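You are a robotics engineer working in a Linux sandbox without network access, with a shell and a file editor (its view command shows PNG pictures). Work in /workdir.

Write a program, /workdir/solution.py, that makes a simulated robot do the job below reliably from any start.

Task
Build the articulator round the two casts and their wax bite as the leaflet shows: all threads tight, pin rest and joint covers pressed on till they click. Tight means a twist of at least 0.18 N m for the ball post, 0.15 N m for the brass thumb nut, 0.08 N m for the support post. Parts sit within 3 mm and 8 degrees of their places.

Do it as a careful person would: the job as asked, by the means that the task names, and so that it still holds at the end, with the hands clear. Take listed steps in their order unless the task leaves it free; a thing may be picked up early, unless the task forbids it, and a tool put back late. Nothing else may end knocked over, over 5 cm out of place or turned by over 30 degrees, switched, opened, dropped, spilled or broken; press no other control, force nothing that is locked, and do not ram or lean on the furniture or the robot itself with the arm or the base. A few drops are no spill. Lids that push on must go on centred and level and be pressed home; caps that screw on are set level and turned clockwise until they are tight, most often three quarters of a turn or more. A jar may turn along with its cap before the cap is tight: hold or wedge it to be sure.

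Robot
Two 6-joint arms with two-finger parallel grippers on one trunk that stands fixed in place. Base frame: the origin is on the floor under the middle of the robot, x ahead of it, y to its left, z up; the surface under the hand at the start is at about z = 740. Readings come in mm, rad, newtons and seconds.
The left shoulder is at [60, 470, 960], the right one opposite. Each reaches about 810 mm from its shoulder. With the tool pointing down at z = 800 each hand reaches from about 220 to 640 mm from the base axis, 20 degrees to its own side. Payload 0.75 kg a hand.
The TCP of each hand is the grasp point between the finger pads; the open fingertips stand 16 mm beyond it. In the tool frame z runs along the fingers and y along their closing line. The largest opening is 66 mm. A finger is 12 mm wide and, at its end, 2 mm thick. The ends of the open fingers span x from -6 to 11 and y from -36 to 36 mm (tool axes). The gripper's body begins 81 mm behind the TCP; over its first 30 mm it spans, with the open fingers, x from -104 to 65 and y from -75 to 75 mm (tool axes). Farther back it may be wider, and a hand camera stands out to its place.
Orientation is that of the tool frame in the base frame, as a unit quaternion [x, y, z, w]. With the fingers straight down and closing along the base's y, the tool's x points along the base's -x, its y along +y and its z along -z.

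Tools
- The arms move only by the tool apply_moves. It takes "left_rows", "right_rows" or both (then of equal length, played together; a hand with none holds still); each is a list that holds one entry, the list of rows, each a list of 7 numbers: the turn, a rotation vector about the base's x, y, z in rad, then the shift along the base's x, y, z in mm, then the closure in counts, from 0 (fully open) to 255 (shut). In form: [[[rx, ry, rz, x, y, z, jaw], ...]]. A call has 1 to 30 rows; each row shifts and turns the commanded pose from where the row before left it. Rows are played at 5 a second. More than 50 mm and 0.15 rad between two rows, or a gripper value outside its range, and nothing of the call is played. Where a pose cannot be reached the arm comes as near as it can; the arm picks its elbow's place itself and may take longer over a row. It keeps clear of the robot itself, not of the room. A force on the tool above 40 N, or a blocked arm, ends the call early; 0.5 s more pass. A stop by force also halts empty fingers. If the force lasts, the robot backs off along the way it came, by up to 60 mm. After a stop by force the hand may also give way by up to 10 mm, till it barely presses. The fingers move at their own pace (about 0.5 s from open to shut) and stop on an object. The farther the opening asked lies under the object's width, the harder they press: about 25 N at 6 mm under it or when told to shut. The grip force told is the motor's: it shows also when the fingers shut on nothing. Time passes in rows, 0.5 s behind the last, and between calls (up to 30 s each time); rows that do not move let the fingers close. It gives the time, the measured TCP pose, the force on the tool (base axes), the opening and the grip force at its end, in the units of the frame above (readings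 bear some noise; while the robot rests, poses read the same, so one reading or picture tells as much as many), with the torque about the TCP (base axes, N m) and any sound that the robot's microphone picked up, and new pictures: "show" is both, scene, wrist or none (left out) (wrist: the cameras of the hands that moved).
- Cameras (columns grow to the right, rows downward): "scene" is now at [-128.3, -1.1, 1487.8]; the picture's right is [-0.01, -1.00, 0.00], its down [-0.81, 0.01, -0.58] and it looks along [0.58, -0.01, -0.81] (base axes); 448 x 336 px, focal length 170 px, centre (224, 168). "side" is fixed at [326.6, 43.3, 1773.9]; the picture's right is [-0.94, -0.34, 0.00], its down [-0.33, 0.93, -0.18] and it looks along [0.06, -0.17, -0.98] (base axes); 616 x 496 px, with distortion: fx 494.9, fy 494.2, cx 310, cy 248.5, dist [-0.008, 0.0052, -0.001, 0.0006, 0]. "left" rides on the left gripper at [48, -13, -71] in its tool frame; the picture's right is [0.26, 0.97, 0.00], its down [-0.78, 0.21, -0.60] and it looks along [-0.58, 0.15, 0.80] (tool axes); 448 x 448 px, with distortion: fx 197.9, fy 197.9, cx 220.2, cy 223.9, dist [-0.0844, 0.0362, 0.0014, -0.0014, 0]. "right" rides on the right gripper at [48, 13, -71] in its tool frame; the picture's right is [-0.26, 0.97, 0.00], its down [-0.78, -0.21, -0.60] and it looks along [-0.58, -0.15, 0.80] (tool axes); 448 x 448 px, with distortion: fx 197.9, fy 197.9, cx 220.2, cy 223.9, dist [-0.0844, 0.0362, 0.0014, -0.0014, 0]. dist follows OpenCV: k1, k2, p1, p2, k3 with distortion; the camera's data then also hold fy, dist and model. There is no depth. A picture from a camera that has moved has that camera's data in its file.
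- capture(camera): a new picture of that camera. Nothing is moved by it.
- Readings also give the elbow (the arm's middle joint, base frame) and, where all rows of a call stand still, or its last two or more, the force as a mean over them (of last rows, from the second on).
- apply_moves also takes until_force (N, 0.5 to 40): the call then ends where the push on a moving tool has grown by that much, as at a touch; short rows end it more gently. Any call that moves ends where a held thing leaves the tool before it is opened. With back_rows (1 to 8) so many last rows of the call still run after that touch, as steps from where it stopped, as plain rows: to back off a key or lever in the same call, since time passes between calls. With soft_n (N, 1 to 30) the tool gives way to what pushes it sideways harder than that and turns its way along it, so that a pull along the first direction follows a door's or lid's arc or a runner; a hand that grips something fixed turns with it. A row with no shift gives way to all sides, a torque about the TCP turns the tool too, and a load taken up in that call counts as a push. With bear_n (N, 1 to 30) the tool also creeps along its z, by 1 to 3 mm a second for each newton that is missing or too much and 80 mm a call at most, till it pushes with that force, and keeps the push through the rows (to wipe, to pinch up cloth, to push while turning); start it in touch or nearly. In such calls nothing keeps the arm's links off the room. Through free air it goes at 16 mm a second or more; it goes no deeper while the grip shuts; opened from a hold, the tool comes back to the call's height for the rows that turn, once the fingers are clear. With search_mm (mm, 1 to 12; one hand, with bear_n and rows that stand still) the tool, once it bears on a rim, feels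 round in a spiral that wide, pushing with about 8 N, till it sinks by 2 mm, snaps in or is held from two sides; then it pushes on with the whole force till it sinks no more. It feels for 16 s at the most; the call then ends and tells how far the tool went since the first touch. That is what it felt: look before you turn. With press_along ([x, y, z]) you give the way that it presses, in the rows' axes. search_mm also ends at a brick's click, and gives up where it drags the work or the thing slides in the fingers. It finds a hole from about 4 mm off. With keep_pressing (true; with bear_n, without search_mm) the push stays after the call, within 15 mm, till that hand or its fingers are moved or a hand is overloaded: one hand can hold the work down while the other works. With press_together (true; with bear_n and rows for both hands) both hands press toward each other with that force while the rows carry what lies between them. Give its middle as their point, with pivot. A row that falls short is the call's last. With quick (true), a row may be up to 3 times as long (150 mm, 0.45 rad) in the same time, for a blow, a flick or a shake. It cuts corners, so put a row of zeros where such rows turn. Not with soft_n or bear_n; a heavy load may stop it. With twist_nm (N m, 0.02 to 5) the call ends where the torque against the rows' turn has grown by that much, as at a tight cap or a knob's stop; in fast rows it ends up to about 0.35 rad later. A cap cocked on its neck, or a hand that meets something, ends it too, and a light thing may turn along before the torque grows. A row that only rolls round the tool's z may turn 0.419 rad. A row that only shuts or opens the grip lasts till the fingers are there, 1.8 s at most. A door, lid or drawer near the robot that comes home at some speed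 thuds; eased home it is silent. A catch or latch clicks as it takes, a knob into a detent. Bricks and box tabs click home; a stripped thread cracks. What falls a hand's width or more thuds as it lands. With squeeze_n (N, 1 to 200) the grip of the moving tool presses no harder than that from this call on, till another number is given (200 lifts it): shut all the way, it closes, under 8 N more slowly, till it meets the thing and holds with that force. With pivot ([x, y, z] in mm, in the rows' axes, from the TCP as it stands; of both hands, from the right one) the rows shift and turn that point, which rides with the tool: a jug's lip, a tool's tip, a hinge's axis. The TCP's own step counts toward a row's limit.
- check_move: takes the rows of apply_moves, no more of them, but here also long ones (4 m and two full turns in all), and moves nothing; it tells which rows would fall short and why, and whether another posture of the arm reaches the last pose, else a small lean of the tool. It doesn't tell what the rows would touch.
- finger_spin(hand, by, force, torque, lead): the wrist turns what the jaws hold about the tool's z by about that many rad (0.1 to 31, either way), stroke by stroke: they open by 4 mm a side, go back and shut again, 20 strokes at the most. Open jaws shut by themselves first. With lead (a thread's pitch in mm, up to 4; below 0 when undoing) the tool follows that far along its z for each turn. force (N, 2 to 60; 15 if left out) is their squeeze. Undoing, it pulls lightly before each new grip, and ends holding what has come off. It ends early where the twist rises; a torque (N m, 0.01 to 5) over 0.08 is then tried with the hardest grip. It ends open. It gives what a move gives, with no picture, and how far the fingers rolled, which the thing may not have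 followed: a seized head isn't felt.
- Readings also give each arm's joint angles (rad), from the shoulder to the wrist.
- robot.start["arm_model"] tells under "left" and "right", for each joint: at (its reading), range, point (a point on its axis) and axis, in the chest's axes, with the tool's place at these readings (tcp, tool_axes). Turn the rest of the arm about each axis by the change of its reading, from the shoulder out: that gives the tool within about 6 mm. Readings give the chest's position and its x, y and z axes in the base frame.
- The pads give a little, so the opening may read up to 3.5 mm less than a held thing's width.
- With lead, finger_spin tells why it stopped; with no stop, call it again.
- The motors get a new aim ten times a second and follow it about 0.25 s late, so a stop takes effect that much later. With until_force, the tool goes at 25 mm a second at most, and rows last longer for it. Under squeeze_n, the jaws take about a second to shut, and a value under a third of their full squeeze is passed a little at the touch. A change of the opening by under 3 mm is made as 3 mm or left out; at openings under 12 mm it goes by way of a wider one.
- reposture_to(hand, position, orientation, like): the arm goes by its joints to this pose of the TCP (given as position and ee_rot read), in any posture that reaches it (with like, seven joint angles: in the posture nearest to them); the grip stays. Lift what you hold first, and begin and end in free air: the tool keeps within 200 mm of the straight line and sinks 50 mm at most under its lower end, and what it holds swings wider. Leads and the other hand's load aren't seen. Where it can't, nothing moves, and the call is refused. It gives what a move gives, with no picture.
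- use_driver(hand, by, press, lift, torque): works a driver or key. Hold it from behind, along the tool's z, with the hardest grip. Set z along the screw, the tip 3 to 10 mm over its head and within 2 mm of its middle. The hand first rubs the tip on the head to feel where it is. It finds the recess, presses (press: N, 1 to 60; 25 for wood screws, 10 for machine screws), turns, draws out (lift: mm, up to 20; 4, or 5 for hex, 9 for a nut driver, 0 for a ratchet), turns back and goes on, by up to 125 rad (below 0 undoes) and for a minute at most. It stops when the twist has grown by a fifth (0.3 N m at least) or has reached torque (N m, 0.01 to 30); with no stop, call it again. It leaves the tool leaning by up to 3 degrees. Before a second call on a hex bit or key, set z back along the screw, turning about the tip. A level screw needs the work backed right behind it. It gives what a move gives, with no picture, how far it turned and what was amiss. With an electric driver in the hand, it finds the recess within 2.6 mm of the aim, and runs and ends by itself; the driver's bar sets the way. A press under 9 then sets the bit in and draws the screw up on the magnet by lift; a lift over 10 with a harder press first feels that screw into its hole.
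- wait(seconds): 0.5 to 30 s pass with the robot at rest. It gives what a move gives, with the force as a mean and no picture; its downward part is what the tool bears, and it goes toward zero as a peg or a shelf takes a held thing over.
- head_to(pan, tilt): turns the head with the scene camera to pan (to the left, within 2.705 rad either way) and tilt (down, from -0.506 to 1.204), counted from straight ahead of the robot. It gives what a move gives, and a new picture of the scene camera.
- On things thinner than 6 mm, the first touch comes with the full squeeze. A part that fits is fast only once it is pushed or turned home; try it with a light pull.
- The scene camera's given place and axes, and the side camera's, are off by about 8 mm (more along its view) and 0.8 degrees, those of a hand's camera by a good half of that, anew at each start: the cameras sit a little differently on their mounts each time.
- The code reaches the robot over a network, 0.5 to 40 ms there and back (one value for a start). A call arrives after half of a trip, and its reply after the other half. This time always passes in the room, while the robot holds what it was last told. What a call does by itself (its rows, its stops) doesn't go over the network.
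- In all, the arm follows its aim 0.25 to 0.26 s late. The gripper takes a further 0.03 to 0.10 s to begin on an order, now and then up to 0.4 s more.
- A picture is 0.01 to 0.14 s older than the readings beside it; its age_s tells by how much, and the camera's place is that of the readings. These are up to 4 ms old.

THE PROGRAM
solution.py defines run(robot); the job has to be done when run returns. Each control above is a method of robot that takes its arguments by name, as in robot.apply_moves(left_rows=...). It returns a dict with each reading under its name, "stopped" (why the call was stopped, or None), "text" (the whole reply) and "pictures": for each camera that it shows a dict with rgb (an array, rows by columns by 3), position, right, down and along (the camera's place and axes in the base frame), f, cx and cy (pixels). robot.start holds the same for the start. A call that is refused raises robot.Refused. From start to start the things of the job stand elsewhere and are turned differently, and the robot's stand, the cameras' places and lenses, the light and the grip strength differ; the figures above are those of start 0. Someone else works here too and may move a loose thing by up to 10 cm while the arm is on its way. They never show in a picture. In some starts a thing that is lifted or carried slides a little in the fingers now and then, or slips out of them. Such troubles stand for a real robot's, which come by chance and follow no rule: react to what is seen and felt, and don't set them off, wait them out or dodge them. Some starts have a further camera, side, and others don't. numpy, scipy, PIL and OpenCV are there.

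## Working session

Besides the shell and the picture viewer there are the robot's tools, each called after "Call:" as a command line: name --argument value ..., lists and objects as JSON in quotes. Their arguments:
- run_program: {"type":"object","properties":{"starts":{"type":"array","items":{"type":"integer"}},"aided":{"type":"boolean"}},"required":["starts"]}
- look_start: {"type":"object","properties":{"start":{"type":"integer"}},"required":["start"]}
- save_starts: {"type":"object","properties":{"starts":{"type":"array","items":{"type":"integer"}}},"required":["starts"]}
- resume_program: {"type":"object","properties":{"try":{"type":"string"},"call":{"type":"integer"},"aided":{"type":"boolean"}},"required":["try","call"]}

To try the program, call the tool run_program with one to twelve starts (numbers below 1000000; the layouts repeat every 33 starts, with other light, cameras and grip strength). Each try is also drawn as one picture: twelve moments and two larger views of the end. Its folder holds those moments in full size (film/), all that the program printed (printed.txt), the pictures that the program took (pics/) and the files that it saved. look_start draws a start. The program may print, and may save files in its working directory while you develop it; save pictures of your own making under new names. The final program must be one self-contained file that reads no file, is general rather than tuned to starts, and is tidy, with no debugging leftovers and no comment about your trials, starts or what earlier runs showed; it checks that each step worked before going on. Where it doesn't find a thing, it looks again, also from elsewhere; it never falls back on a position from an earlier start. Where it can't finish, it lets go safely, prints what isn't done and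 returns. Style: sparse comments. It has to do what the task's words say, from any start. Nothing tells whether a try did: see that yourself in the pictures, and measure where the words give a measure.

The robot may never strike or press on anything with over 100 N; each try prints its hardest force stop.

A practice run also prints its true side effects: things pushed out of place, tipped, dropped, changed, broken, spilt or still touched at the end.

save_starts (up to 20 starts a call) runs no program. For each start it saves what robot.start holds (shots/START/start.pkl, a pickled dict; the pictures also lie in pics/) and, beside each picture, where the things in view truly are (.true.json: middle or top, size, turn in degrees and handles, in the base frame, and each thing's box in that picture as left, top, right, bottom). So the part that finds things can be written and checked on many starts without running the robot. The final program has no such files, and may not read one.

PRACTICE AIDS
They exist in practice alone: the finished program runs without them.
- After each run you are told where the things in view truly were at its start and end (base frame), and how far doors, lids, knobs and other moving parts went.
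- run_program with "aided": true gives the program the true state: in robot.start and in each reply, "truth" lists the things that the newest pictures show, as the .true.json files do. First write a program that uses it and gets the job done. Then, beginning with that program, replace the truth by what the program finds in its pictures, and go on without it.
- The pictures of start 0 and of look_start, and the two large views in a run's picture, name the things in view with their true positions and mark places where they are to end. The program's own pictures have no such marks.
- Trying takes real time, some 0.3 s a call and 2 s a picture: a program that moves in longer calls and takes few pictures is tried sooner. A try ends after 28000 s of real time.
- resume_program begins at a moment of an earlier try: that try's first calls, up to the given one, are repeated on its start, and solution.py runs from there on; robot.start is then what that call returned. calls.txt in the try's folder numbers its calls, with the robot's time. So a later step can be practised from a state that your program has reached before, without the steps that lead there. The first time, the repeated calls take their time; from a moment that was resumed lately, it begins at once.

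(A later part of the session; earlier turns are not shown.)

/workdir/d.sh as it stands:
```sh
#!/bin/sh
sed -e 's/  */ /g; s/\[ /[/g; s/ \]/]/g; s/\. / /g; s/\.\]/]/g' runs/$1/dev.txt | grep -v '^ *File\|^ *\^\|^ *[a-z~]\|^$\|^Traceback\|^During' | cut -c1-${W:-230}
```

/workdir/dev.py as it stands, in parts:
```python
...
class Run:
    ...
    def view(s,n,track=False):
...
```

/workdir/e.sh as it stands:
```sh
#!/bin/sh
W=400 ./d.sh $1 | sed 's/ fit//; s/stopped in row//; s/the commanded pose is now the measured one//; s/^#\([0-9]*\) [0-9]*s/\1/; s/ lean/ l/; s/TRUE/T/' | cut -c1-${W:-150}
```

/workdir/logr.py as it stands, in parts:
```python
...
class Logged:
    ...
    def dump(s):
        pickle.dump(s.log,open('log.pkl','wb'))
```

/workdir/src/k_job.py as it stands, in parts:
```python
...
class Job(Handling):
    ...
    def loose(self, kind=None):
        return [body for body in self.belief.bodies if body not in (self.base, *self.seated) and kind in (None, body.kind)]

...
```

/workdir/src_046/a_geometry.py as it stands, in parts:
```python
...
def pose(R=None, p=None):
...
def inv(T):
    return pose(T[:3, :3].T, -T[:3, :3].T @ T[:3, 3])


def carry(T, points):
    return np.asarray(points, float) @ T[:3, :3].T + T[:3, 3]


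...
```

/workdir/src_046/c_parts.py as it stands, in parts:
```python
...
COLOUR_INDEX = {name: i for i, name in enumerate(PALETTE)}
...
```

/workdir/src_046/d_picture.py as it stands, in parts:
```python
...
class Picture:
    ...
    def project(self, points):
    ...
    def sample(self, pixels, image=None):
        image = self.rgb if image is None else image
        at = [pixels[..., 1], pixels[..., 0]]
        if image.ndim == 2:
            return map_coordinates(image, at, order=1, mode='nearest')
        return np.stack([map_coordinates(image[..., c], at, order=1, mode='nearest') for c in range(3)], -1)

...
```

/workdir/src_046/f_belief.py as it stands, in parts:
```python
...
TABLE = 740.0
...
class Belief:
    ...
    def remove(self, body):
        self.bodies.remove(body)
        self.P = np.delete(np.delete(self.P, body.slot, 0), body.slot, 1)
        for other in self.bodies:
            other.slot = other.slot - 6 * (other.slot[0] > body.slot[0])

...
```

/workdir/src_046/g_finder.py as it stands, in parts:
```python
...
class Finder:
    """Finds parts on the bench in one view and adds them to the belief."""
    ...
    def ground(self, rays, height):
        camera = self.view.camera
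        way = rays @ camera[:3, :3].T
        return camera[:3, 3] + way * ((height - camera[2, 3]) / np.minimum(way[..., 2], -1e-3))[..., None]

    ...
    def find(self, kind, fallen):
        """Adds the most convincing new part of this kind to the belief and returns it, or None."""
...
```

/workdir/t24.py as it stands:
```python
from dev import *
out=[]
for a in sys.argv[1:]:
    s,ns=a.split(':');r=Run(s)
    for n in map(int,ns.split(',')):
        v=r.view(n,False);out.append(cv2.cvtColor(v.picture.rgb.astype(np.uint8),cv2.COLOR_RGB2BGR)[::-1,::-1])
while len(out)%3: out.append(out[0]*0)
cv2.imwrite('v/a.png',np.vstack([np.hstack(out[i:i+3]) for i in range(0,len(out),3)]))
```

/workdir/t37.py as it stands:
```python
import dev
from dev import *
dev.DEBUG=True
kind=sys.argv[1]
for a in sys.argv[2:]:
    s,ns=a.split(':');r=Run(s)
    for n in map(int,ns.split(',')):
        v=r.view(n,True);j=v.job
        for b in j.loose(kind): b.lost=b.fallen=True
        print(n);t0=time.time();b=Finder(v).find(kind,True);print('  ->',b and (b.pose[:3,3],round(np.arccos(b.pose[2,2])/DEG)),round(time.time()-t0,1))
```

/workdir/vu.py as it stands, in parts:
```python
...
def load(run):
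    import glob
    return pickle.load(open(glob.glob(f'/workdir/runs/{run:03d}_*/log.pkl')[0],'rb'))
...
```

```bash
cd /workdir; python t24.py 046_start153:16,18,40,44,46,48; cat src/f_belief.py | sed -n 150,330p
```

```text
    def __init__(self, belief, arm, picture):
        self.belief, self.arm, self.picture = belief, arm, picture

    @property
    def camera(self):
        return self.arm.pose @ self.arm.mount

    def scene(self, also=()):
        """Shapes and their poses in the camera's frame: the bodies, in which lost ones are void, then the hands."""
        eye = inv(self.camera)
        lost = [body for body in self.belief.bodies if body.lost]
        scene = [(VOID if (body in lost or body.parent in lost) and body not in also else body.shape, eye @ body.pose)
                 for body in self.belief.bodies]
        for arm in self.belief.arms:
            T = eye @ arm.pose
            scene += [(FINGERS[sign], T @ shift(y=sign * arm.width / 2)) for sign in FINGERS]
            scene += [(PALM, T)] * (arm is not self.arm)
        return scene

    def edges(self, bodies):
        return Edges(self.picture, self.scene(bodies), [self.belief.bodies.index(body) for body in bodies])

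    def in_sight(self, body):
        corners = carry(inv(self.camera) @ body.pose, body.shape.corners[::7])
        return (self.picture.inside(self.picture.project(corners)) & (corners[:, 2] < 480)).mean() > 0.25

    def align(self, body):
        """Pulls the belief to the best whole-pixel match of one body, where it is too vague for the edge fit."""
        camera = self.camera
        origin = carry(inv(camera), body.pose[:3, 3])
        middle = carry(inv(camera) @ body.pose, (body.shape.low + body.shape.high) / 2)
        slope = (self.picture.project(middle + 0.01 * np.eye(3)) - self.picture.project(middle)).T / 0.01
        H = slope @ lever(origin - middle)[:3] @ self.belief.relative(body, self.arm, camera)
        S = H @ self.belief.P @ H.T + np.eye(2)
        if np.trace(S) < 7:
            return
        edges = self.edges([body])
        if len(edges.owner) < 12:
            return
        reach = int(min(3.5 * np.sqrt(np.trace(S)), 45))
        stride = 1 + (reach > 16)
        shifts = np.mgrid[-reach:reach + 1:stride, -reach:reach + 1:stride].reshape(2, -1).T
        away = ((shifts @ np.linalg.inv(S)) * shifts).sum(1)
        shifts, away = shifts[away < 16], away[away < 16]
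        score = edges.search(shifts) - 0.01 * away
        if score.max() > 0.4:
            self.belief.update(H, shifts[score.argmax()], np.full(2, 1 + body.shape.high[0] / middle[2] * 5))

    def settle(self, bodies, rounds):
        """Iterated update from the bodies' edges. Sets each body's `fit`: the share of its outline found."""
        belief, total = self.belief, np.zeros(len(self.belief.P))
        P, n = belief.P, 6 * len(bodies)
        for round_left in reversed(range(rounds)):
            camera = self.camera
            H = np.vstack([belief.relative(body, self.arm, camera) for body in bodies])
            S = H @ belief.P @ H.T
            if round_left == rounds - 1:
                vague = S
            edges = self.edges(bodies)
            member = np.array([belief.bodies.index(body) for body in bodies])[:, None] == edges.owner
            which = member.argmax(0)
            origins = carry(inv(camera), [body.pose[:3, 3] for body in bodies])

            def slopes(plane):
                g = plane / edges.point[:, 2:]
                return np.c_[g, np.cross(edges.point - origins[which], g)]

            J = slopes(np.c_[edges.normal, -(edges.normal * edges.point[:, :2]).sum(1) / edges.point[:, 2]]
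                       * self.picture.focal[0])
            blocks = np.array([vague[k:k + 6, k:k + 6] for k in range(0, n, 6)])
            sigma = np.sqrt(np.maximum(np.einsum('ni,nij,nj->n', J, blocks[which], J), 0))
            reach = np.clip(2.5 * sigma + 1.2, 1.6, 7)
            edges.measure(reach)
            J, miss = slopes(edges.plane), -(edges.plane * edges.point).sum(1) / edges.point[:, 2]
            trust = edges.found * edges.strength * np.where(edges.known, 1, 0.3) / 0.3 ** 2
            trust = trust / (1 + (member @ edges.found) / 80)[which]
            rest, done = miss, H @ total
            for scale in (reach / 2, reach / 4 + 0.2, reach / 8 + 0.35, 0.5):
                A, b = np.zeros((n, n)), np.zeros(n)
                weight = trust / (1 + (rest / scale) ** 2) ** 1.5
                for k, own in enumerate(member):
                    at = slice(6 * k, 6 * k + 6)
                    A[at, at], b[at] = self.information(J[own], miss[own], weight[own])
                inverse = np.linalg.inv(np.eye(n) + A @ S)
                pull = inverse @ (b + A @ done)
                rest = miss - (J * (S @ pull - done).reshape(-1, 6)[which]).sum(1)
            step = P @ H.T @ pull
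            belief.correct(step - total)
            total, vague = step, (S - S @ inverse @ A @ S) * 4 + vague * 0.15
        P = P - P @ H.T @ inverse @ A @ H @ P
        belief.P = (P + P.T) / 2
        good = edges.found & (np.abs(rest) < 1) & (edges.strength > 0.45)
        counts = np.where(edges.known, 1, 0.3)
        for body, own in zip(bodies, member):
            body.weight = counts[own].sum()
            body.fit = (good * counts)[own].sum() / body.weight if body.weight > 8 else None

    def information(self, J, miss, weight):
        """Normal equations of one body's edges, less what blur and model errors could explain."""
        total = weight.sum() + 0.25 ** -2
        swell = weight @ J
        A = J.T @ (J * weight[:, None]) - np.outer(swell, swell) / total
        b = J.T @ (weight * miss) - swell * (weight @ miss) / total
        soften = np.linalg.inv(np.eye(6) + A @ self.FLOOR)
        return soften @ A, soften @ b

    def spin(self, plate, span=1.0):
        """Sets the turn of a round plate from the way the straight edges on its top run."""
        if plate.kind not in BOSSES or plate.lost or plate.fallen:
            return
        length, reach, height, channel = BOSSES[plate.kind]
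        turns = np.arange(-0.5, 0.5, 1 / 120) * PERIODS[plate.kind] * span
        T = inv(self.camera) @ plate.pose
        patch = np.mgrid[-length:length + 0.1:1, -reach:reach + 0.1:0.5, height:height + 1][..., 0].transpose(1, 2, 0)
        scores = 0
        for side in np.arange(0, np.pi, PERIODS[plate.kind]):
            pixels = self.picture.project(np.array([carry(T @ turn(Z, angle + side), patch) for angle in turns]))
            profiles = self.picture.sample(pixels, self.picture.soft[..., channel]).mean(1)
            scores = scores + (np.diff(profiles, 1 + (channel == 0)) ** 2).sum(1)
        top = np.maximum(scores - 0.85 * scores.max(), 0) * (np.abs(turns - turns[scores.argmax()]) < 0.15)
        H = self.belief.relative(plate, plate.parent, plate.pose)[5:]
        self.belief.P += np.outer(H[0], H[0]) * (span / 2) ** 2 * (span == 1)
        self.belief.update(H, [top @ turns / top.sum()], [(T[2, 3] / 100) ** 2 * DEG])

    def group(self, body):
        """The body and what is mounted on it, as far as they are in sight."""
        return [other for other in self.belief.bodies if body in (other, other.parent) and self.in_sight(other)]

    @staticmethod
    def joint_fit(bodies):
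        seen = [body for body in bodies if body.fit is not None]
        return np.average([body.fit for body in seen], weights=[body.weight for body in seen]) if seen else None

    def match(self, bodies, rounds):
        for body in sorted(bodies, key=lambda body: PLAINNESS.index(body.kind)):
            self.align(body)
        self.settle(bodies, rounds)

    def track(self, rounds=3):
        """Fits the belief to the picture, leaving out bodies that aren't where they are believed to be."""
        for body in self.belief.bodies:
            body.fit = None
        bodies, start = list(filter(self.in_sight, self.belief.bodies)), self.belief.state()
        while bodies:
            self.match(bodies, rounds)
            for body in bodies:
                fit = self.joint_fit(self.group(body))
                if fit is not None and not isinstance(body.parent, Body):
                    body.lost = fit < (0.2 if body.fallen and not body.lost else body.least_fit)
            strays = [body for body in bodies if body.fit is not None and body.fit < body.least_fit]
            if not strays:
                break
            self.belief.restore(start)
            bodies = [body for body in bodies if body not in strays]

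    def recover(self, body):
        """Looks for a lost body in the near surroundings, in case it was only nudged or has slid in the grip."""
        start, group, towed = self.belief.state(), self.group(body), body.kind in ('base', 'arm')
        to_beat, best = min(body.least_fit + 0.22, 0.6), start
        for size, degrees in NUDGES + SWIVELS * towed if group else ():
            body.lost, body.local = False, body.local @ shift(y=NOSE_Y) @ turn(Z, degrees * DEG) @ shift(y=-NOSE_Y)
            self.belief.loosen(body, size * (spread(1, 0, 0, 1.2) if body.parent is Bench else spread(0.8, 1, 2, 1)))
            self.belief.swing(body, 2 * size * isinstance(body.parent, Arm))
            self.match(group, 6)
            if (fit := self.joint_fit(group) or 0) > to_beat:
                to_beat, best = fit + 0.05, self.belief.state()
            self.belief.restore(start)
            if best is not start and (to_beat > 0.85 or not towed):
                break
        self.belief.restore(best)
        body.lost = best is start


PLAINNESS = ('green', 'red', 'rest', 'upper', 'lower', 'wax', 'base', 'bar', 'arm', 'plaster', 'nut', 'ball',
             'cover', 'pin', 'pillar', 'support')
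NUDGES, SWIVELS = [(1.5, 0), (4, 0), (8, 0)], [(1.5, degrees) for degrees in (4, -4, 8, -8, 12, -12)]
VOID = Shape(hole(0.01, 0))
PERIODS = {'green': np.pi, 'red': np.pi / 2, 'bar': np.pi}
BOSSES = {'green': (10, 9, 13, 0), 'red': (4.5, 10, 11, 1)}
```

View /workdir/v/a.png

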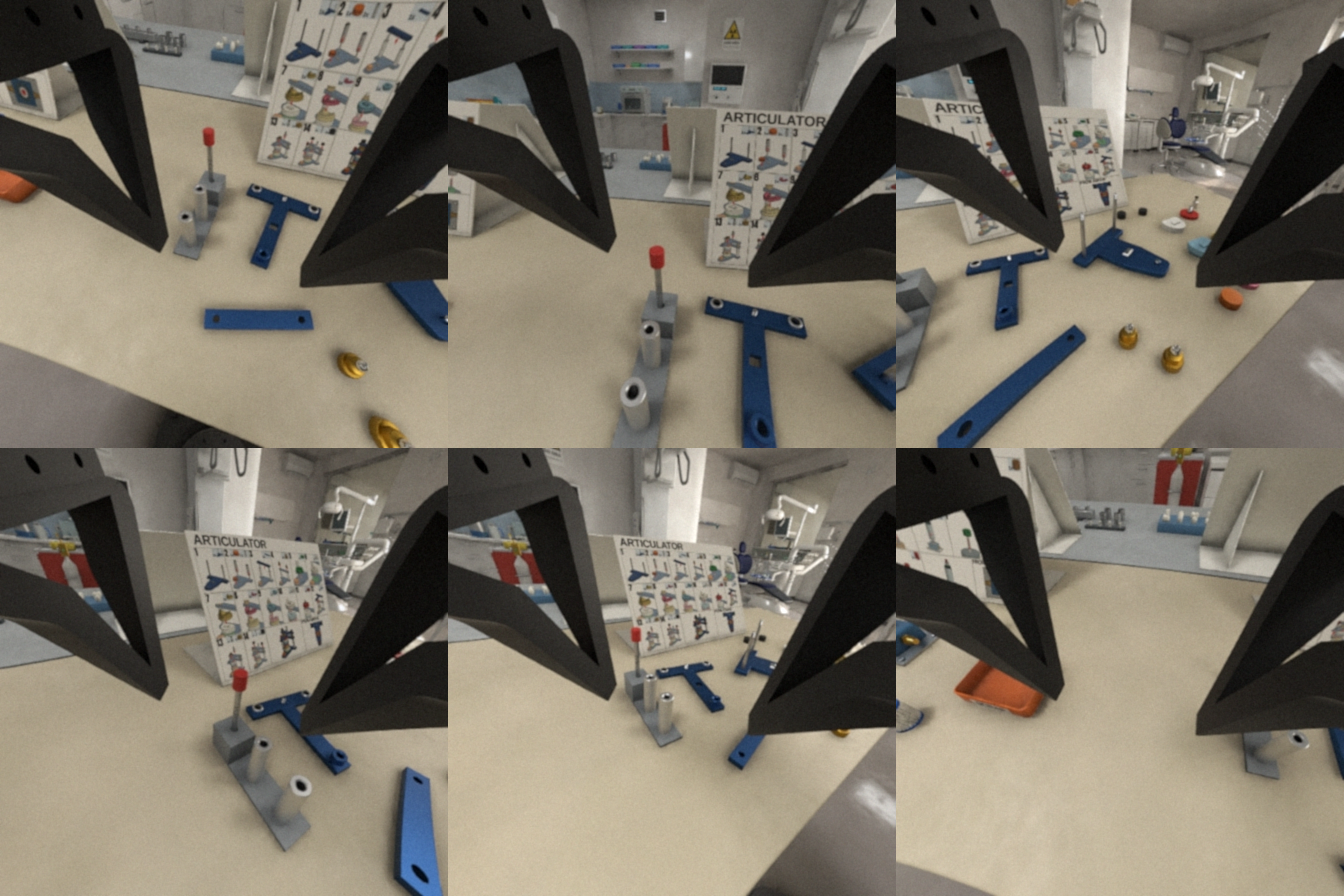

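```bash
cd /workdir; cat > t44.py <<'E'
import dev
from dev import *
rows=[]
orig=Finder.try_out
def spy(self,kind,sign,T,blob):
    b,m=orig(self,kind,sign,T,blob);rows.append((cur,kind,*b.pose[:2,3],*m));return b,m
Finder.try_out=spy
for d in sorted(glob.glob('runs/04[0136]_*')+glob.glob('runs/039_*')):
    try: r=Run(os.path.basename(d))
    except Exception as e: continue
    if r.L[0][0]!=0: continue
    for n in [l[0] for l in r.L if l[1]=='left' and l[0]<20]:
        cur=(os.path.basename(d),n)
        v=r.view(n,True)
        for b in v.job.loose('pillar') if any(b.kind=='base' for b in v.belief.bodies) else []: v.belief.remove(b)
        f=Finder(v)
        for k in ('bar','arm','pin'):
            if not any(b.kind==k for b in v.belief.bodies): f.find(k,False)
        f.find('pillar',False)
pickle.dump(rows,open('o1','wb'))
rows=[x for x in rows if x[1]=='pillar']
A=np.array([x[2:] for x in rows]);true=np.minimum(np.hypot(A[:,0]-476,A[:,1]-185),np.hypot(A[:,0]-528,A[:,1]-185))<24
print(true.sum(),(~true).sum())
print('true pct',np.percentile(A[true,2:],(0,2,5,10,50),axis=0))
for i in np.argsort(-A[:,2]*(~true))[:14]: print(rows[i][0],A[i])
E
time python t44.py
```

```text
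207 57
true pct [[0.29 0.09 1.   0.25 1.  ]
 [0.53 0.43 1.   0.27 1.  ]
 [0.64 0.43 1.   0.29 1.  ]
 [0.66 0.48 1.   0.3  1.  ]
 [0.76 0.74 1.   0.37 1.  ]]
('046_start161', 16) [504.47 172.65   0.78   0.5    1.     0.4    1.  ]
('046_start161', 16) [504.47 172.65   0.78   0.5    1.     0.4    1.  ]
('043_start143', 16) [540.94  97.34   0.55   0.86   1.     0.87   0.74]
('039_start104', 16) [506.75  88.35   0.53   0.79   1.     0.87   0.77]
('046_start160', 16) [548.66  43.8    0.53   0.84   1.     0.59   0.65]
('043_start150', 16) [507.56  93.9    0.46   0.89   1.     0.86   0.69]
('043_start145', 16) [532.65  86.92   0.46   0.92   1.     0.87   0.72]
('046_start160', 16) [504.74 118.91   0.43   0.9    1.     0.83   0.71]
('043_start146', 16) [551.59 176.31   0.43   0.19   1.     0.56   1.  ]
('046_start153', 16) [551.71  22.99   0.43   0.     1.     0.76   0.8 ]
('046_start153', 16) [551.22  23.29   0.43   0.67   1.     0.77   0.79]
('043_start133', 18) [706.51  65.39   0.41   0.     1.     0.26   1.  ]
('046_start153', 18) [555.15  34.98   0.41   0.84   1.     0.57   0.66]
('046_start161', 16) [524.58 160.35   0.4    0.44   1.     0.53   1.  ]
real	0m42.851s
user	1m14.205s
sys	0m1.581s
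```

```bash
cd /workdir; W=170 ./e.sh 046_start138 | awk '/CHECKPOINT 11/{f=1} f' | head -70
```

```text
(no output)
```

```bash
cd /workdir; grep -n CHECKPOINT runs/046_start138/dev.txt | tail -3; W=170 ./e.sh 046_start138 | tail -62; cat d.sh ex5.py ex12.py
```

```text
214:CHECKPOINT step 9 call 397
227:CHECKPOINT step 10 call 414
236:CHECKPOINT step 11 call 426
403 shut wax 0.71 W[376.9 -318.7 739.9] y-90.6 t0.3 r w57.5 l11 F[5 3 0]
404 lifted wax 0.84 W[375.9 -318.5 784.1] y-90.3 t0.2 r w57.5 l11 F[-2 -1 -5] False
408 over wax 0.79 B[1.4 -0.7 71.4] y-0.5 t0.1 r w57.3 l11 F[1 2 3] 0.55 9.72 10.0
409 over wax 0.79 B[1.4 -0.7 71.4] y-0.5 t0.0 r w57.3 l11 F[2 1 3] 0.56 9.71 10.0
410 in wax 0.79 B[0.4 -1.2 63.1] y-0.3 t0.0 r w57.3 l10 F[2 2 3] 0.65 1.36 1.5
411 in wax 0.79 B[-0.2 -1 62.7] y-0.3 t0.4 r w57.3 l11 F[1 2 6] 1.26 1.03 -2.0
412 in wax 0.79 B[-0.6 -0.8 60.2] y-0.3 t0.6 r w57.3 l11 F[1 2 6] 1.63 -1.5 -4.5
414 sits wax 0.78 B[-0.1 -2.4 63.4] y-0.7 t0.6 r w65.9 l11 F[-1 -1 -4] 1.59 1.62 False
414 SEATED wax 0.78 B[-0.1 -2.4 63.4] y-0.7 t0.6 r w65.9 l11 F[-1 -1 -4] 1.59 1.62
CHECKPOINT step 10 call 414
416 hover upper 1.0 W[469.2 -329 739.9] y-108.6 t0.2 r w65.9 l0 F[2 1 2]
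418 aim upper 1.0 W[469.2 -329 739.9] y-108.6 t0.2 r w65.9 l0 F[1 0 2] [0.4 0.6 -0 0 0 0]
419 shut upper 1.0 W[468.8 -329.5 739.9] y-108.6 t0.2 r w57.1 l0 F[-2 -0 4]
420 lifted upper 1.0 W[467.3 -329.6 784.6] y-108.9 t0.3 r w57.1 l0 F[-2 -1 -5] False
423 over upper 0.96 B[0.5 -0.4 79.4] y-0.3 t0.2 r w57.1 l0 F[2 2 2] 0.44 10.14 10.0
424 in upper 0.96 B[-0.5 -0.4 69.9] y-0.2 t0.2 r w57.1 l0 F[1 2 3] 1.14 0.59 1.5
426 sits upper 0.94 B[-0.7 -0 70.2] y-0.0 t1.4 r w65.9 l1 F[-1 -2 -4] 1.33 0.88 False
426 SEATED upper 0.94 B[-0.7 -0 70.2] y-0.0 t1.4 r w65.9 l1 F[-1 -2 -4] 1.33 0.88
CHECKPOINT step 11 call 426
428 hover plaster 0.99 W[649 -208.1 740.1] y-92.0 t0.4 r w65.9 l26 F[-4 -1 3]
430 aim plaster 0.66 W[648.9 -208.1 740.1] y-91.9 t0.4 r w65.9 l27 F[0 0 3] [0.4 0.2 -0.8 -0 0 0]
431 shut plaster 0.69 W[648.5 -208.5 740.1] y-91.9 t0.3 r w57.1 l26 F[-8 -4 4]
432 lifted plaster 0.58 W[647.9 -208.7 783.3] y-91.8 t0.5 r w57.1 l26 F[1 -0 -4] False
 #434 apply_moves {} STOP  6 (right hand): the held thing left the tool;  []
435 TROUBLE plaster 0.58 W[648 -207.8 740.1] y-91.8 t0.0 the plaster slipped out
486 examined plaster 0.62 W[486 207.7 765.4] y-179.0 t88.8 l w65.7 l1 F[1 -1 2] 88.75 True
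490 examined plaster 0.36 W[485.9 207.7 765.6] y-178.9 t88.7 l w65.7 l1 F[1 -0 3] 88.65 True
494 examined plaster 0.18 W[485.9 207.7 765.7] y-178.7 t88.6 l w65.7 l2 F[0 -0 3] 88.61 True
499 hover plaster 0.08 W[485.8 207.8 765.7] y-178.6 t88.6 l w65.7 l22 F[-4 3 2]
505 hover plaster 0.09 W[485.6 207.8 765.7] y-178.4 t88.5 l w65.7 l22 F[2 -1 2]
511 hover plaster 0.09 W[485.5 207.8 765.8] y-178.3 t88.5 l w65.7 l23 F[-2 2 2]
517 hover plaster 0.08 W[485.4 207.8 765.8] y-178.1 t88.4 l w65.7 l22 F[1 -2 3]
523 hover plaster 0.13 W[485.3 207.9 765.8] y-178.1 t88.4 l w65.7 l22 F[0 0 2]
523 TROUBLE plaster 0.13 W[485.3 207.9 765.8] y-178.1 t88.4 the plaster could not be gripped
536 examined plaster 0.61 W[485.4 207.8 765.7] y-178.4 t88.5 l w65.7 l1 F[-1 -1 2] 88.54 True
540 examined plaster 0.38 W[485.4 207.9 765.8] y-178.3 t88.5 l w65.7 l2 F[1 -2 3] 88.5 True
544 examined plaster 0.15 W[485.4 207.9 765.8] y-178.3 t88.5 l w65.7 l1 F[1 -2 3] 88.48 True
549 hover plaster 0.09 W[485.3 207.9 765.8] y-178.3 t88.5 l w65.7 l22 F[-4 2 2]
555 hover plaster 0.08 W[485.3 207.9 765.9] y-178.3 t88.4 l w65.7 l22 F[1 -2 3]
561 hover plaster 0.1 W[485.2 208 765.9] y-178.2 t88.4 l w65.7 l22 F[2 -2 2]
567 hover plaster 0.1 W[485.2 208 765.9] y-178.2 t88.4 l w65.7 l22 F[-2 2 3]
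573 hover plaster 0.01 W[485.2 208 765.9] y-178.1 t88.4 l w65.7 l22 F[1 -0 2]
573 TROUBLE plaster 0.01 W[485.2 208 765.9] y-178.1 t88.4 the plaster could not be gripped
586 examined plaster 0.61 W[485.2 207.9 765.7] y-178.4 t88.5 l w65.7 l1 F[1 0 3] 88.54 True
590 examined plaster 0.38 W[485.3 208 765.8] y-178.3 t88.5 l w65.7 l1 F[1 0 3] 88.53 True
594 examined plaster 0.15 W[485.3 208 765.8] y-178.3 t88.5 l w65.7 l1 F[1 -1 2] 88.52 True
599 hover plaster 0.1 W[485.2 208 765.8] y-178.2 t88.5 l w65.7 l23 F[-2 2 2]
605 hover plaster 0.1 W[485.2 208 765.8] y-178.2 t88.5 l w65.7 l22 F[-2 3 2]
611 hover plaster 0.11 W[485.2 208 765.8] y-178.2 t88.5 l w65.7 l22 F[2 -2 2]
617 hover plaster 0.07 W[485.1 208.1 765.9] y-178.2 t88.5 l w65.7 l22 F[1 -1 2]
623 hover plaster 0.1 W[485.1 208.1 765.9] y-178.1 t88.5 l w65.7 l23 F[1 -1 3]
623 TROUBLE plaster 0.1 W[485.1 208.1 765.9] y-178.1 t88.5 the plaster could not be gripped
636 examined plaster 0.6 W[485.2 208 765.8] y-178.2 t88.5 l w65.7 l1 F[2 -2 3] 88.55 True
640 examined plaster 0.39 W[485.2 208.1 765.8] y-178.2 t88.5 l w65.7 l1 F[1 -1 3] 88.53 True
644 examined plaster 0.17 W[485.2 208.1 765.8] y-178.2 t88.5 l w65.7 l1 F[2 -1 2] 88.52 True
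649 hover plaster 0.09 W[485.2 208.1 765.8] y-178.1 t88.5 l w65.7 l22 F[1 -1 3]
655 hover plaster 0.09 W[485.1 208.1 765.8] y-178.1 t88.5 l w65.7 l23 F[-3 4 2]
661 hover plaster 0.1 W[485.1 208.2 765.8] y-178.1 t88.5 l w65.7 l22 F[2 -1 2]
667 hover plaster 0.22 W[485.1 208.2 765.9] y-178.0 t88.5 l w65.7 l23 F[2 -2 3]
673 hover plaster 0.11 W[485 208.2 765.9] y-178.0 t88.5 l w65.7 l22 F[2 -1 2]
673 TROUBLE plaster 0.11 W[485 208.2 765.9] y-178.0 t88.5 the plaster could not be gripped
<run_path>.Trouble: the plaster could not be gripped
#!/bin/sh
sed -e 's/  */ /g; s/\[ /[/g; s/ \]/]/g; s/\. / /g; s/\.\]/]/g' runs/$1/dev.txt | grep -v '^ *File\|^ *\^\|^ *[a-z~]\|^$\|^Traceback\|^During' | cut -c1-${W:-230}
UPTO=19
def main(robot):
    job=Job(robot);tag=resumed(job)
    try:
        if tag is None:
            try: job.survey()
            finally: report(job)
            checkpoint(job,'surveyed')
        while len(job.seated)<UPTO:
            job.fit(STEPS[len(job.seated)]);checkpoint(job,f'step {len(job.seated)}')
    except (Trouble,robot.Refused) as t:
        traceback.print_exc(file=robot.file);job.doubts.append(f'{t} at step {len(job.seated)}')
    job.park()
    print(job.doubts,robot.n,'calls',round(_time.process_time()),'cpu')
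def main(robot):
    job=Job(robot);run,n='039_start105',349
    h=open(f'/workdir/runs/{run}/looks.pkl','rb')
    while (l:=pickle.load(h))[0]<n: pass
    ck=pickle.load(open(glob.glob(f'/workdir/runs/{run}/ck_*')[0],'rb'))[1]
    thaw(job,{**l[2],'P':l[2]['P'].astype(float),'bench':ck['bench'],'fixtures':ck['fixtures']});robot.n=n
    insert=job.insert;k=[0]
    def once(arm,step,spin):
        k[0]+=1
        if k[0]==1:
            job.travel(arm, job.tool_for(arm.held, job.goal(step, spin), step.entry + 18));raise Trouble('forced')
        insert(arm,step,spin)
    job.insert=once
    try:
        job.look(job.arms['left']);job.base.lost=True
        job.fit(STEPS[1]);job.fit(STEPS[2]);job.fit(STEPS[3])
    except Trouble as t:
        traceback.print_exc(file=robot.file);job.doubts.append(str(t))
    print(job.doubts,robot.n,'calls',round(_time.process_time()),'cpu')
```

```bash
cd /workdir; python - <<'E'
from dev import *
r=Run('046_start138');print([(l[0],l[1][0]) for l in r.L if 425<l[0]<490])
E
```

```text
[(426, 'r'), (428, 'r'), (429, 'r'), (430, 'r'), (431, 'r'), (432, 'r'), (440, 'r'), (442, 'r'), (444, 'r'), (446, 'r'), (448, 'r'), (450, 'r'), (452, 'r'), (454, 'r'), (456, 'r'), (460, 'l'), (464, 'r'), (466, 'r'), (468, 'r'), (470, 'r'), (474, 'l'), (476, 'l'), (480, 'r'), (482, 'l'), (484, 'l'), (486, 'l'), (488, 'l')]
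```

```bash
cd /workdir; python t24.py 046_start138:428,432,440,442,444,446; python t37.py plaster 046_start138:440,442,444,446 | grep -v shine
```

```text
440
  -> None 0.4
442
  -> None 0.1
444
   try plaster [ 707. -202.] 0 0.35 [0.27 0.71 0.82 0.81 1.  ]
  -> None 0.7
446
  -> None 0.1
```

View /workdir/v/a.png

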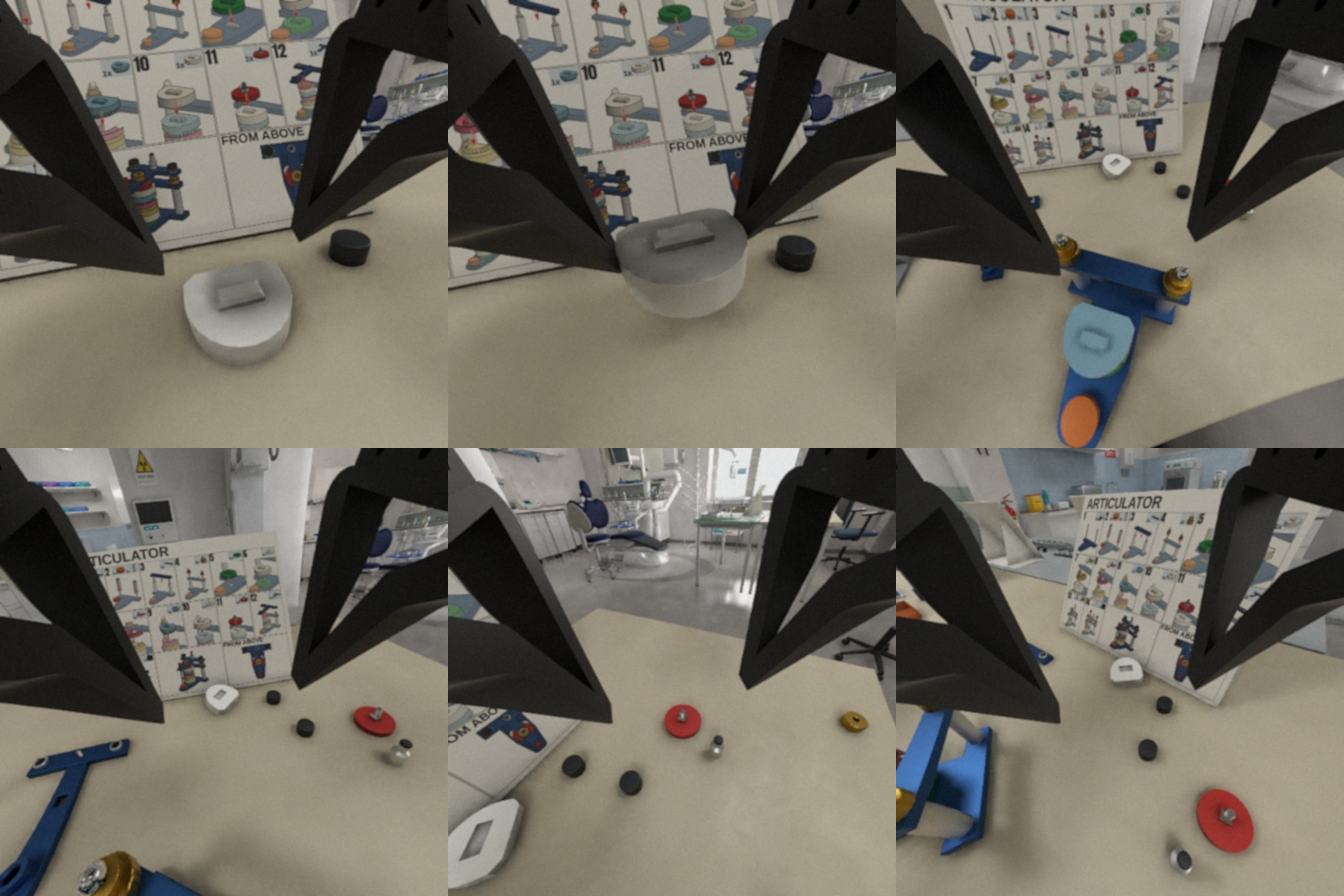

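```bash
cd /workdir; python - <<'E'
from dev import *
r=Run('046_start138');out=[]
for n in (440,442,446,448,450,452):
    v=r.view(n,True);f=Finder(v);a=cv2.cvtColor(v.picture.rgb.astype(np.uint8),cv2.COLOR_RGB2BGR).copy()
    a[f.colour==COLOUR_INDEX['white']]=(255,0,255);out.append(a[::-1,::-1])
cv2.imwrite('v/a.png',np.vstack([np.hstack(out[i:i+3]) for i in range(0,len(out),3)]))
for s in range(0,33,3):
    for c in ('scene',):
        f=f'/workdir/shots/{s}/pics/000_{c}.true.json'
        print(s,[(x['name'],x['centre'],x['size'],x['yaw']) for x in json.load(open(f))['things'] if 'leaflet' in x['name'] or 'card' in x['name']][:1])
E
sed -n 1,150p src/f_belief.py
```

```text
0 []
3 []
6 []
9 []
12 []
15 []
18 []
21 []
24 []
27 []
30 []


# ---------------------------------------------------------------- what is where

TABLE = 740.0
BENCH, LEAFLET_X = np.array([[250, -720], [770, 480]]), 655
BENCH_GRID = np.mgrid[BENCH[0, 0]:BENCH[1, 0]:10, BENCH[0, 1]:BENCH[1, 1] + 60:10].transpose(1, 2, 0)


def cells(points):
    """Where points lie in the bench grid, as an index."""
    return tuple(np.rint((points[..., :2] - BENCH[0]) / 10).astype(int).clip(0, np.array(BENCH_GRID.shape[:2]) - 1).T)


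def spread(lateral=0.0, height=0.0, tilt=0.0, spin=0.0):
    """Standard deviations of a pose, from mm and degrees."""
    return np.array([lateral, lateral, height, tilt * DEG, tilt * DEG, spin * DEG])


class Bench:
    pose = np.eye(4)

    @staticmethod
    def twist(size):
        return np.zeros((6, size))


class Body:
    """A part, placed in the frame of what carries it: the bench, a hand or the base."""

    def __init__(self, kind, local):
        self.kind, self.shape, self.local, self.home = kind, SHAPES[kind], local, local
        self.parent, self.slot, self.fit, self.weight = Bench, None, None, 0
        self.lost = self.fallen = False
        self.least_fit = 0.3 if kind in ('pillar', 'support', 'pin') else 0.45  # Steel mirrors the bench.

    @property
    def pose(self):
        return self.parent.pose @ self.local

    def correct(self, step):
        self.local = moved(self.local, step)

    def twist(self, size):
        G = self.parent.twist(size)
        G[:, self.slot] += lever(self.pose[:3, 3]) @ both_axes(self.parent.pose[:3, :3])
        return G


class Belief:
    """One Kalman filter over the arms' errors and the poses of all parts."""

    def __init__(self, arms):
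        self.arms, self.bodies, self.P, self.holders = arms, [], np.zeros((0, 0)), []
        self.bench = np.zeros(BENCH_GRID.shape[:2], bool)
        for arm in arms:
            self.grow(arm, arm.prior())

    def grow(self, member, covariance):
        n = len(self.P)
        self.P = np.pad(self.P, (0, len(covariance)))
        member.slot = np.arange(n, len(self.P))
        self.P[n:, n:] = covariance

    def add(self, body, sigma):
        self.grow(body, np.diag(sigma ** 2))
        self.bodies.append(body)

    def remove(self, body):
        self.bodies.remove(body)
        self.P = np.delete(np.delete(self.P, body.slot, 0), body.slot, 1)
        for other in self.bodies:
            other.slot = other.slot - 6 * (other.slot[0] > body.slot[0])

    def replace(self, body, newer):
        """The body takes over the pose and the certainty of a newer sighting of it."""
        body.slot, newer.slot = newer.slot, body.slot
        body.parent, body.local, body.fit, body.lost = newer.parent, newer.local, newer.fit, False
        self.remove(newer)

    def state(self):
        return [arm.error.copy() for arm in self.arms], [body.local for body in self.bodies], self.P.copy()

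    def restore(self, state):
        for arm, error in zip(self.arms, state[0]):
            arm.error = error.copy()
        for body, local in zip(self.bodies, state[1]):
            body.local = local
        self.P = state[2].copy()

    def correct(self, step):
        for member in self.arms + self.bodies:
            member.correct(step[member.slot])

    def loosen(self, body, sigma):
        self.P[body.slot, body.slot] += sigma ** 2

    def loosen_together(self, shares):
        """Allows for motions that several bodies make as one: for each body, a column for each motion."""
        G = np.zeros((len(self.P), 6))
        for body, share in shares.items():
            G[body.slot, :share.shape[1]] = share
        self.P += G @ G.T

    def swing(self, body, degrees, axis=Y):
        """Allows for a held part's swinging about the finger pads."""
        self.loosen_together({body: np.r_[np.cross(axis, body.local[:3, 3] - PAD), axis][:, None] * degrees * DEG})

    def reset(self, body, parent, local, sigma):
        body.parent, body.local = parent, local
        self.P[body.slot], self.P[:, body.slot] = 0, 0
        self.loosen(body, sigma)

    def relative(self, body, other, axes=None):
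        """How the body moves against the other with each entry, about its origin, in the other's axes."""
        G = body.twist(len(self.P)) - other.twist(len(self.P))
        return both_axes((other.pose if axes is None else axes)[:3, :3].T) @ lever(-body.pose[:3, 3]) @ G

    def hand_over(self, body, parent, sigma):
        F = np.eye(len(self.P))
        F[body.slot] = self.relative(body, parent)
        body.local, body.parent = inv(parent.pose) @ body.pose, parent
        self.P = F @ self.P @ F.T
        self.loosen(body, sigma)

    def fade(self, arm, before):
        """Lets an arm's local error go stale by the way it has come since joint angles `before`."""
        keep = np.exp(-np.linalg.norm((arm.q - before) * [1, 1, 1, 1, 1, 0.5]) / 0.6 - 0.01)
        local = arm.slot[arm.LOCAL]
        arm.error[arm.LOCAL] *= keep
        self.P[local] *= keep
        self.P[:, local] *= keep
        self.P[local, local] += (1 - keep ** 2) * LOCAL_SPREAD ** 2

    def update(self, H, miss, sigma):
        gain = self.P @ H.T @ np.linalg.inv(H @ self.P @ H.T + np.diag(np.square(sigma)))
        self.correct(gain @ miss)
        self.P -= gain @ H @ self.P
        self.P = (self.P + self.P.T) / 2

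    def expect(self, body, other, local, sigma):
        """Takes it as known that the body has about this pose in the other's frame."""
        self.update(self.relative(body, other), between(inv(other.pose) @ body.pose, local), sigma)


class View:
    """One wrist picture, to which the belief is fitted."""
    FLOOR = np.diag(spread(0.08, 0.15, 0.15, 0.1) ** 2)

    def __init__(self, belief, arm, picture):
```

View /workdir/v/a.png

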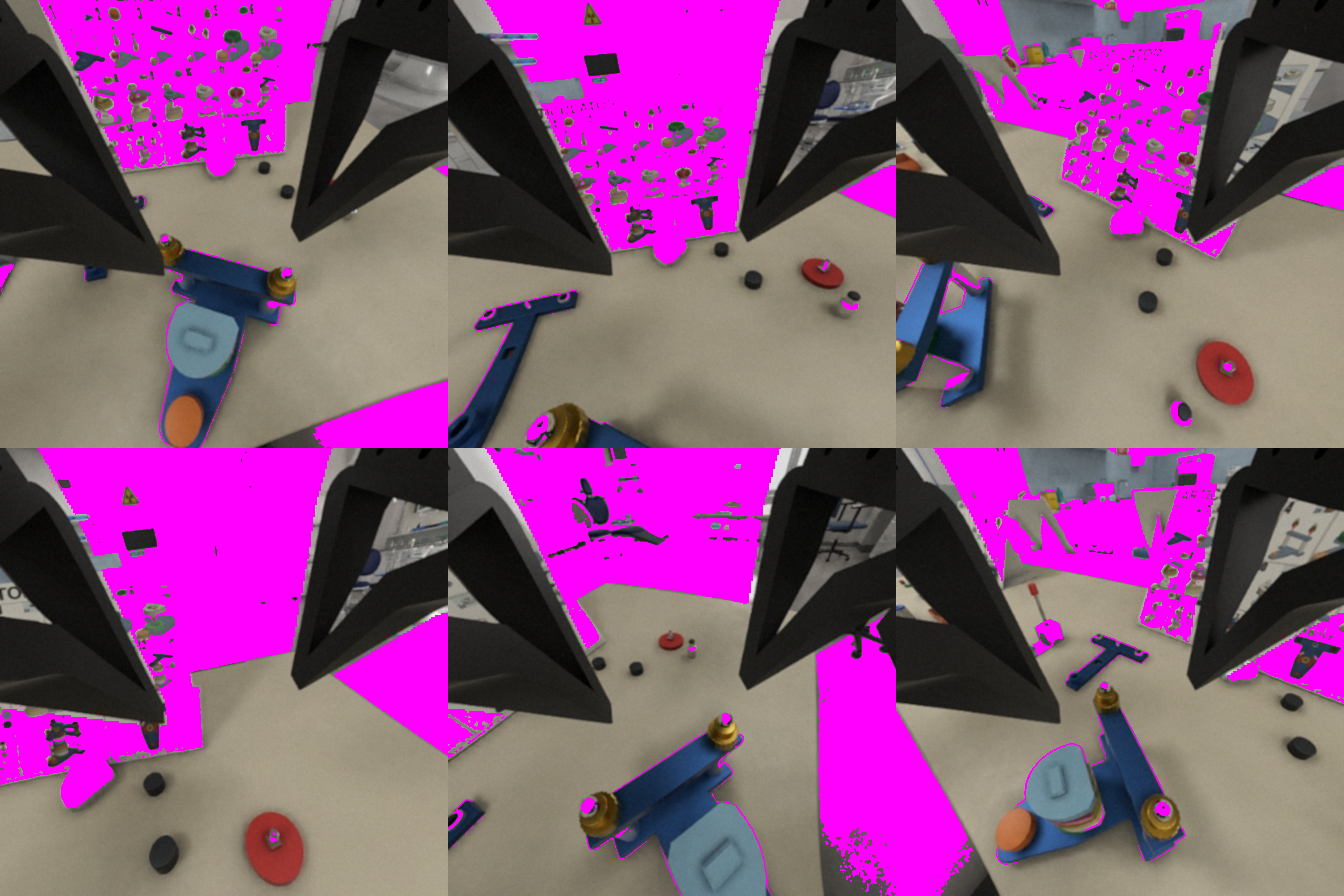

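```bash
cd /workdir; cat > t45.py <<'E'
from dev import *
for d in sorted(glob.glob('runs/046_*'))[:12]:
    r=Run(os.path.basename(d))
    v=r.view(10,True);f=Finder(v)
    xs=np.arange(640,780,1.);res=[]
    for y in (-300,-260,-220,-180,-140,-100,-60):
        P=np.c_[xs,np.full(len(xs),y),np.full(len(xs),740)]
        px=v.picture.project(carry(inv(v.camera),P));t=v.picture.sample(px,np.float32(f.colour==COLOUR_INDEX['table']))>.5
        res.append(int(xs[t].max()) if t.any() else 0)
    w=(f.colour==COLOUR_INDEX['white']);g=f.ground(f.rays,TABLE)
    m=w&(g[...,0]>730)&(g[...,0]<800)&(abs(g[...,1]+130)<100)
    print(d[-3:],res,np.percentile(f.brightness[m],(10,50,90,99)))
r=Run('046_start138');out=[]
for n in (440,442,446,448):
    v=r.view(n,True);f=Finder(v);a=np.clip(f.brightness*200+128,0,255).astype(np.uint8);out.append(cv2.applyColorMap(a,cv2.COLORMAP_JET)[::-1,::-1])
cv2.imwrite('v/a.png',np.vstack([np.hstack(out[i:i+2]) for i in range(0,len(out),2)]))
E
python t45.py; grep -o '"name": "[^"]*"' shots/0/pics/000_scene.true.json | sort | uniq | tr '\n' ' '; sed -n 1,101p src/c_parts.py
```

```text
135 [732, 734, 734, 734, 737, 736, 696] [0.04 0.16 0.22 0.23]
138 [729, 734, 743, 740, 741, 749, 690] [-0.01  0.13  0.17  0.18]
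152 [779, 779, 779, 766, 779, 686, 704] [-0.21  0.14  0.21  0.23]
153 [777, 735, 733, 734, 777, 724, 680] [0.03 0.16 0.2  0.21]
154 [743, 736, 730, 724, 733, 756, 716] [-0.02  0.14  0.18  0.19]
156 [732, 729, 724, 771, 720, 705, 683] [-0.19  0.18  0.21  0.22]
157 [716, 762, 743, 725, 779, 779, 687] [-0.21  0.12  0.16  0.17]
158 [717, 722, 728, 779, 779, 692, 711] [-0.1   0.08  0.14  0.15]
160 [746, 728, 778, 725, 724, 779, 696] [-0.18  0.1   0.16  0.17]
161 [739, 739, 743, 745, 779, 749, 779] [-0.16  0.07  0.17  0.19]
163 [718, 723, 779, 731, 737, 779, 670] [-0.07  0.1   0.18  0.2 ]
164 [708, 701, 771, 713, 713, 727, 683] [-0.27  0.17  0.19  0.2 ]
"name": "articulator base" "name": "ball post" "name": "cross bar" "name": "green mounting plate" "name": "guide pin" "name": "lower cast" "name": "pillar" "name": "pin rest" "name": "plaster block" "name": "red mounting plate" "name": "upper arm" "name": "upper cast" "name": "wax bite" 

# Log colour relative to the bench top, and its spread.
PALETTE = {
    'table': ((-0.05, 0, 0), (0.25, 0.025, 0.03)),
    'blue': ((-0.9, -0.53, 0.55), (0.3, 0.1, 0.08)),
    'sky': ((-0.15, -0.27, 0.21), (0.25, 0.05, 0.04)),
    'green': ((-0.5, -0.77, -0.33), (0.3, 0.14, 0.08)),
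    'red': ((-0.6, 0.96, 0.04), (0.3, 0.13, 0.07)),
    'orange': ((-0.4, 0.48, -0.47), (0.3, 0.07, 0.12)),
    'pink': ((-0.35, 0.52, 0.29), (0.3, 0.1, 0.06)),
    'yellow': ((-0.35, 0.07, -0.44), (0.3, 0.04, 0.08)),
    'brass': ((-0.65, 0.23, -0.82), (0.4, 0.08, 0.2)),
    'white': ((0.15, -0.05, 0.1), (0.22, 0.02, 0.02)),
    'black': ((-1.3, -0.04, 0.11), (0.3, 0.06, 0.07)),
    'hole': ((-1.7, -0.15, 0.2), (0.4, 0.25, 0.3)),
    'gap': ((-1.2, -0.15, 0.2), (0.5, 0.3, 0.3)),
    'steel': ((-0.25, -0.04, 0.09), (0.4, 0.06, 0.08)),
    'mirror': ((-0.3, -0.02, 0.1), (0.5, 0.2, 0.15)),
    'hand': ((-1.5, -0.04, 0.1), (0.4, 0.06, 0.08)),
}
COLOUR_INDEX = {name: i for i, name in enumerate(PALETTE)}
COLOURS, COLOUR_SPREADS = np.array(list(PALETTE.values())).transpose(1, 0, 2)


def finger(sign):
    """One finger with a small margin, in the tool frame of shut jaws."""
    def section(x0, x1, y0, y1):
        return rectangle(x1 - x0, y1 - y0, (x0 + x1) / 2, sign * (y0 + y1) / 2)

    return Shape(Solid('hand', section(-21, 20, 4.3, 25), -36, 16.7, section(-1.8, 9.3, -0.5, 3), ''),
                 Solid('hand', section(-26.5, 28, 5.5, 36), -48, -36, section(-21, 22, 4.3, 36), ''),
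                 Solid('hand', section(-28, 28, 5.5, 37), -81, -48, section(-26.5, 28, 5.5, 36), ''))


FINGERS = {sign: finger(sign) for sign in (-1, 1)}
PAD, FINGERTIPS = np.array([3.4, 0, 11]), np.array([3.7, 0, 16])
PALM = Shape(Solid('hand', rectangle(62, 150, -4), -111, -81, edges=''),
             Solid('hand', rectangle(74, 46, -67), -130, -81, edges=''),
             Solid('hand', rectangle(46, 76, 49), -111, -58, edges=''),
             Solid('hand', rectangle(90, 90), -245, -111, edges=''))

DECK, ROD_X, ROD_Y, NOSE_Y = 14.4, 55.3, 65.0, -63.0


def base_shape():
    a = np.linspace(0, 1.4, 6)
    nose = np.c_[8.45 + 14.2 * np.sin(a), -70.8 - 14.2 * np.cos(a)]
    rod = [(3.8, DECK), (3.8, 105), (3, 108)]
    return Shape(Solid('blue', rectangle(144, 31.5, 0, ROD_Y), 3.3, DECK),
                 Solid('blue', mirrored([*nose, (34.2, -12.5), (34.2, 55)]), 3.3, DECK),
                 Solid('blue', rectangle(20, 140), 0, 3.1, edges=''), key('mirror', DECK, 'tsb'),
                 turned('mirror', [(5, DECK), (5, 22.6)], 0, NOSE_Y, 't'),
                 *[turned('steel', rod, x, ROD_Y, 'ts') for x in (-ROD_X, ROD_X)])


def arm_shape():
    rings = [turned('mirror', [(8.7, 9.9), (8.7, 15.8)], x, ROD_Y, 't') + [hole(6, 15.8, x, ROD_Y)]
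             for x in (-ROD_X, ROD_X)]
    return Shape(Solid('blue', rectangle(140, 27.5, 0, 64.9), 0, 9.9),
                 Solid('blue', rectangle(27.7, 132.4, 0, -10.2), 0, 9.9),
                 Solid('gap', rectangle(13.9, 13.9), 9.8, 9.95, edges='t'),
                 turned('blue', [(9.6, 9.9), (9.6, 21.8)], 0, NOSE_Y), hole(4.4, 21.8, 0, NOSE_Y),
                 turned('mirror', [(3.2, 9.9), (3.2, 19.3)], 0, ROD_Y, 'ts'), *rings, fillet=0.45)


def cast_outline():
    a = np.linspace(0, np.pi / 2, 15)
    return mirrored([*np.c_[29.05 * np.sin(a), 8.6 - 33.8 * np.cos(a)], (29, 19.9), (22, 26.8)])


def ball_shape():
    a = np.linspace(-0.9, 1.45, 7)
    return Shape(turned('brass', [(12.6, 0), (12.6, 12.7), (8.8, 12.7), (8.8, 23.1)]),
                 turned('mirror', list(zip(6 * np.cos(a), 30 + 6 * np.sin(a))), edges=''), fillet=0.2)


SCREWED, CAPS, CASTS = ('ball', 'support', 'nut'), ('rest', 'cover'), ('plaster', 'lower', 'upper')
ROUND = (*SCREWED, *CAPS, 'pillar', 'pin')
HOLDERS = {'pillar': Shape(Solid('steel', rectangle(54, 40), 0, 6), turned('steel', [(4, 6), (4, 26)])),
           'pin': Shape(Solid('steel', rectangle(44, 44), 0, 46))}
SHAPES = {
    'base': base_shape(),
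    'rest': Shape(turned('orange', [(17, 0), (17, 16.2)]), fillet=0.75),
    'pillar': Shape(turned('steel', [(10, 0), (10, 70)]), hole(4.4, 70)),
    'bar': Shape(Solid('blue', rectangle(140, 23.8), 0, 12), hole(4.7, 12, -ROD_X), hole(4.7, 12, ROD_X)),
    'ball': ball_shape(),
    'green': Shape(turned('green', [(28, 0), (28, 10)]), key('green', 10)),
    'plaster': Shape(Solid('white', cast_outline(), 0, 17), key('white', 17)),
    'lower': Shape(Solid('yellow', cast_outline(), 0, 11.7), arch('yellow', -4, 4.5, 11.7, 23.5, 22, '')),
    'wax': Shape(arch('pink', -9.6, -6.9, 0, 11), arch('pink', 4.5, 6.8, 0, 11), arch('pink', -8, 6, 4, 7, edges='')),
    'upper': Shape(Solid('sky', cast_outline(), 12.4, 24), key('sky', 24), arch('sky', -4, 4.5, 0, 12.4, 22, '')),
    'red': Shape(turned('red', [(28, 0), (28, 9.7)]), Solid('mirror', rectangle(12, 12), 9.7, 16, edges=''),
                 Solid('mirror', rectangle(12, 12), 16, 18.5, rectangle(8, 8), ''),
                 turned('mirror', [(3.9, 18.5), (3.9, 32)])),
    'arm': arm_shape(),
    'support': Shape(turned('steel', [(9, 0), (9, 22), (4.9, 25), (4.9, 36)]), turned('black', [(5.7, 36), (5.7, 40.3)])),
    'nut': Shape(turned('brass', [(14.6, 0), (14.6, 13.9)]), hole(4.5, 13.9, colour='mirror')),
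    'pin': Shape(turned('steel', [(1, 0), (4, 15), (4, 110.8)]), turned('red', [(8, 110.8), (8, 131)]), fillet=0.3),
    'cover': Shape(turned('black', [(12.8, 0), (12.8, 17)]), fillet=1.1),
}
```

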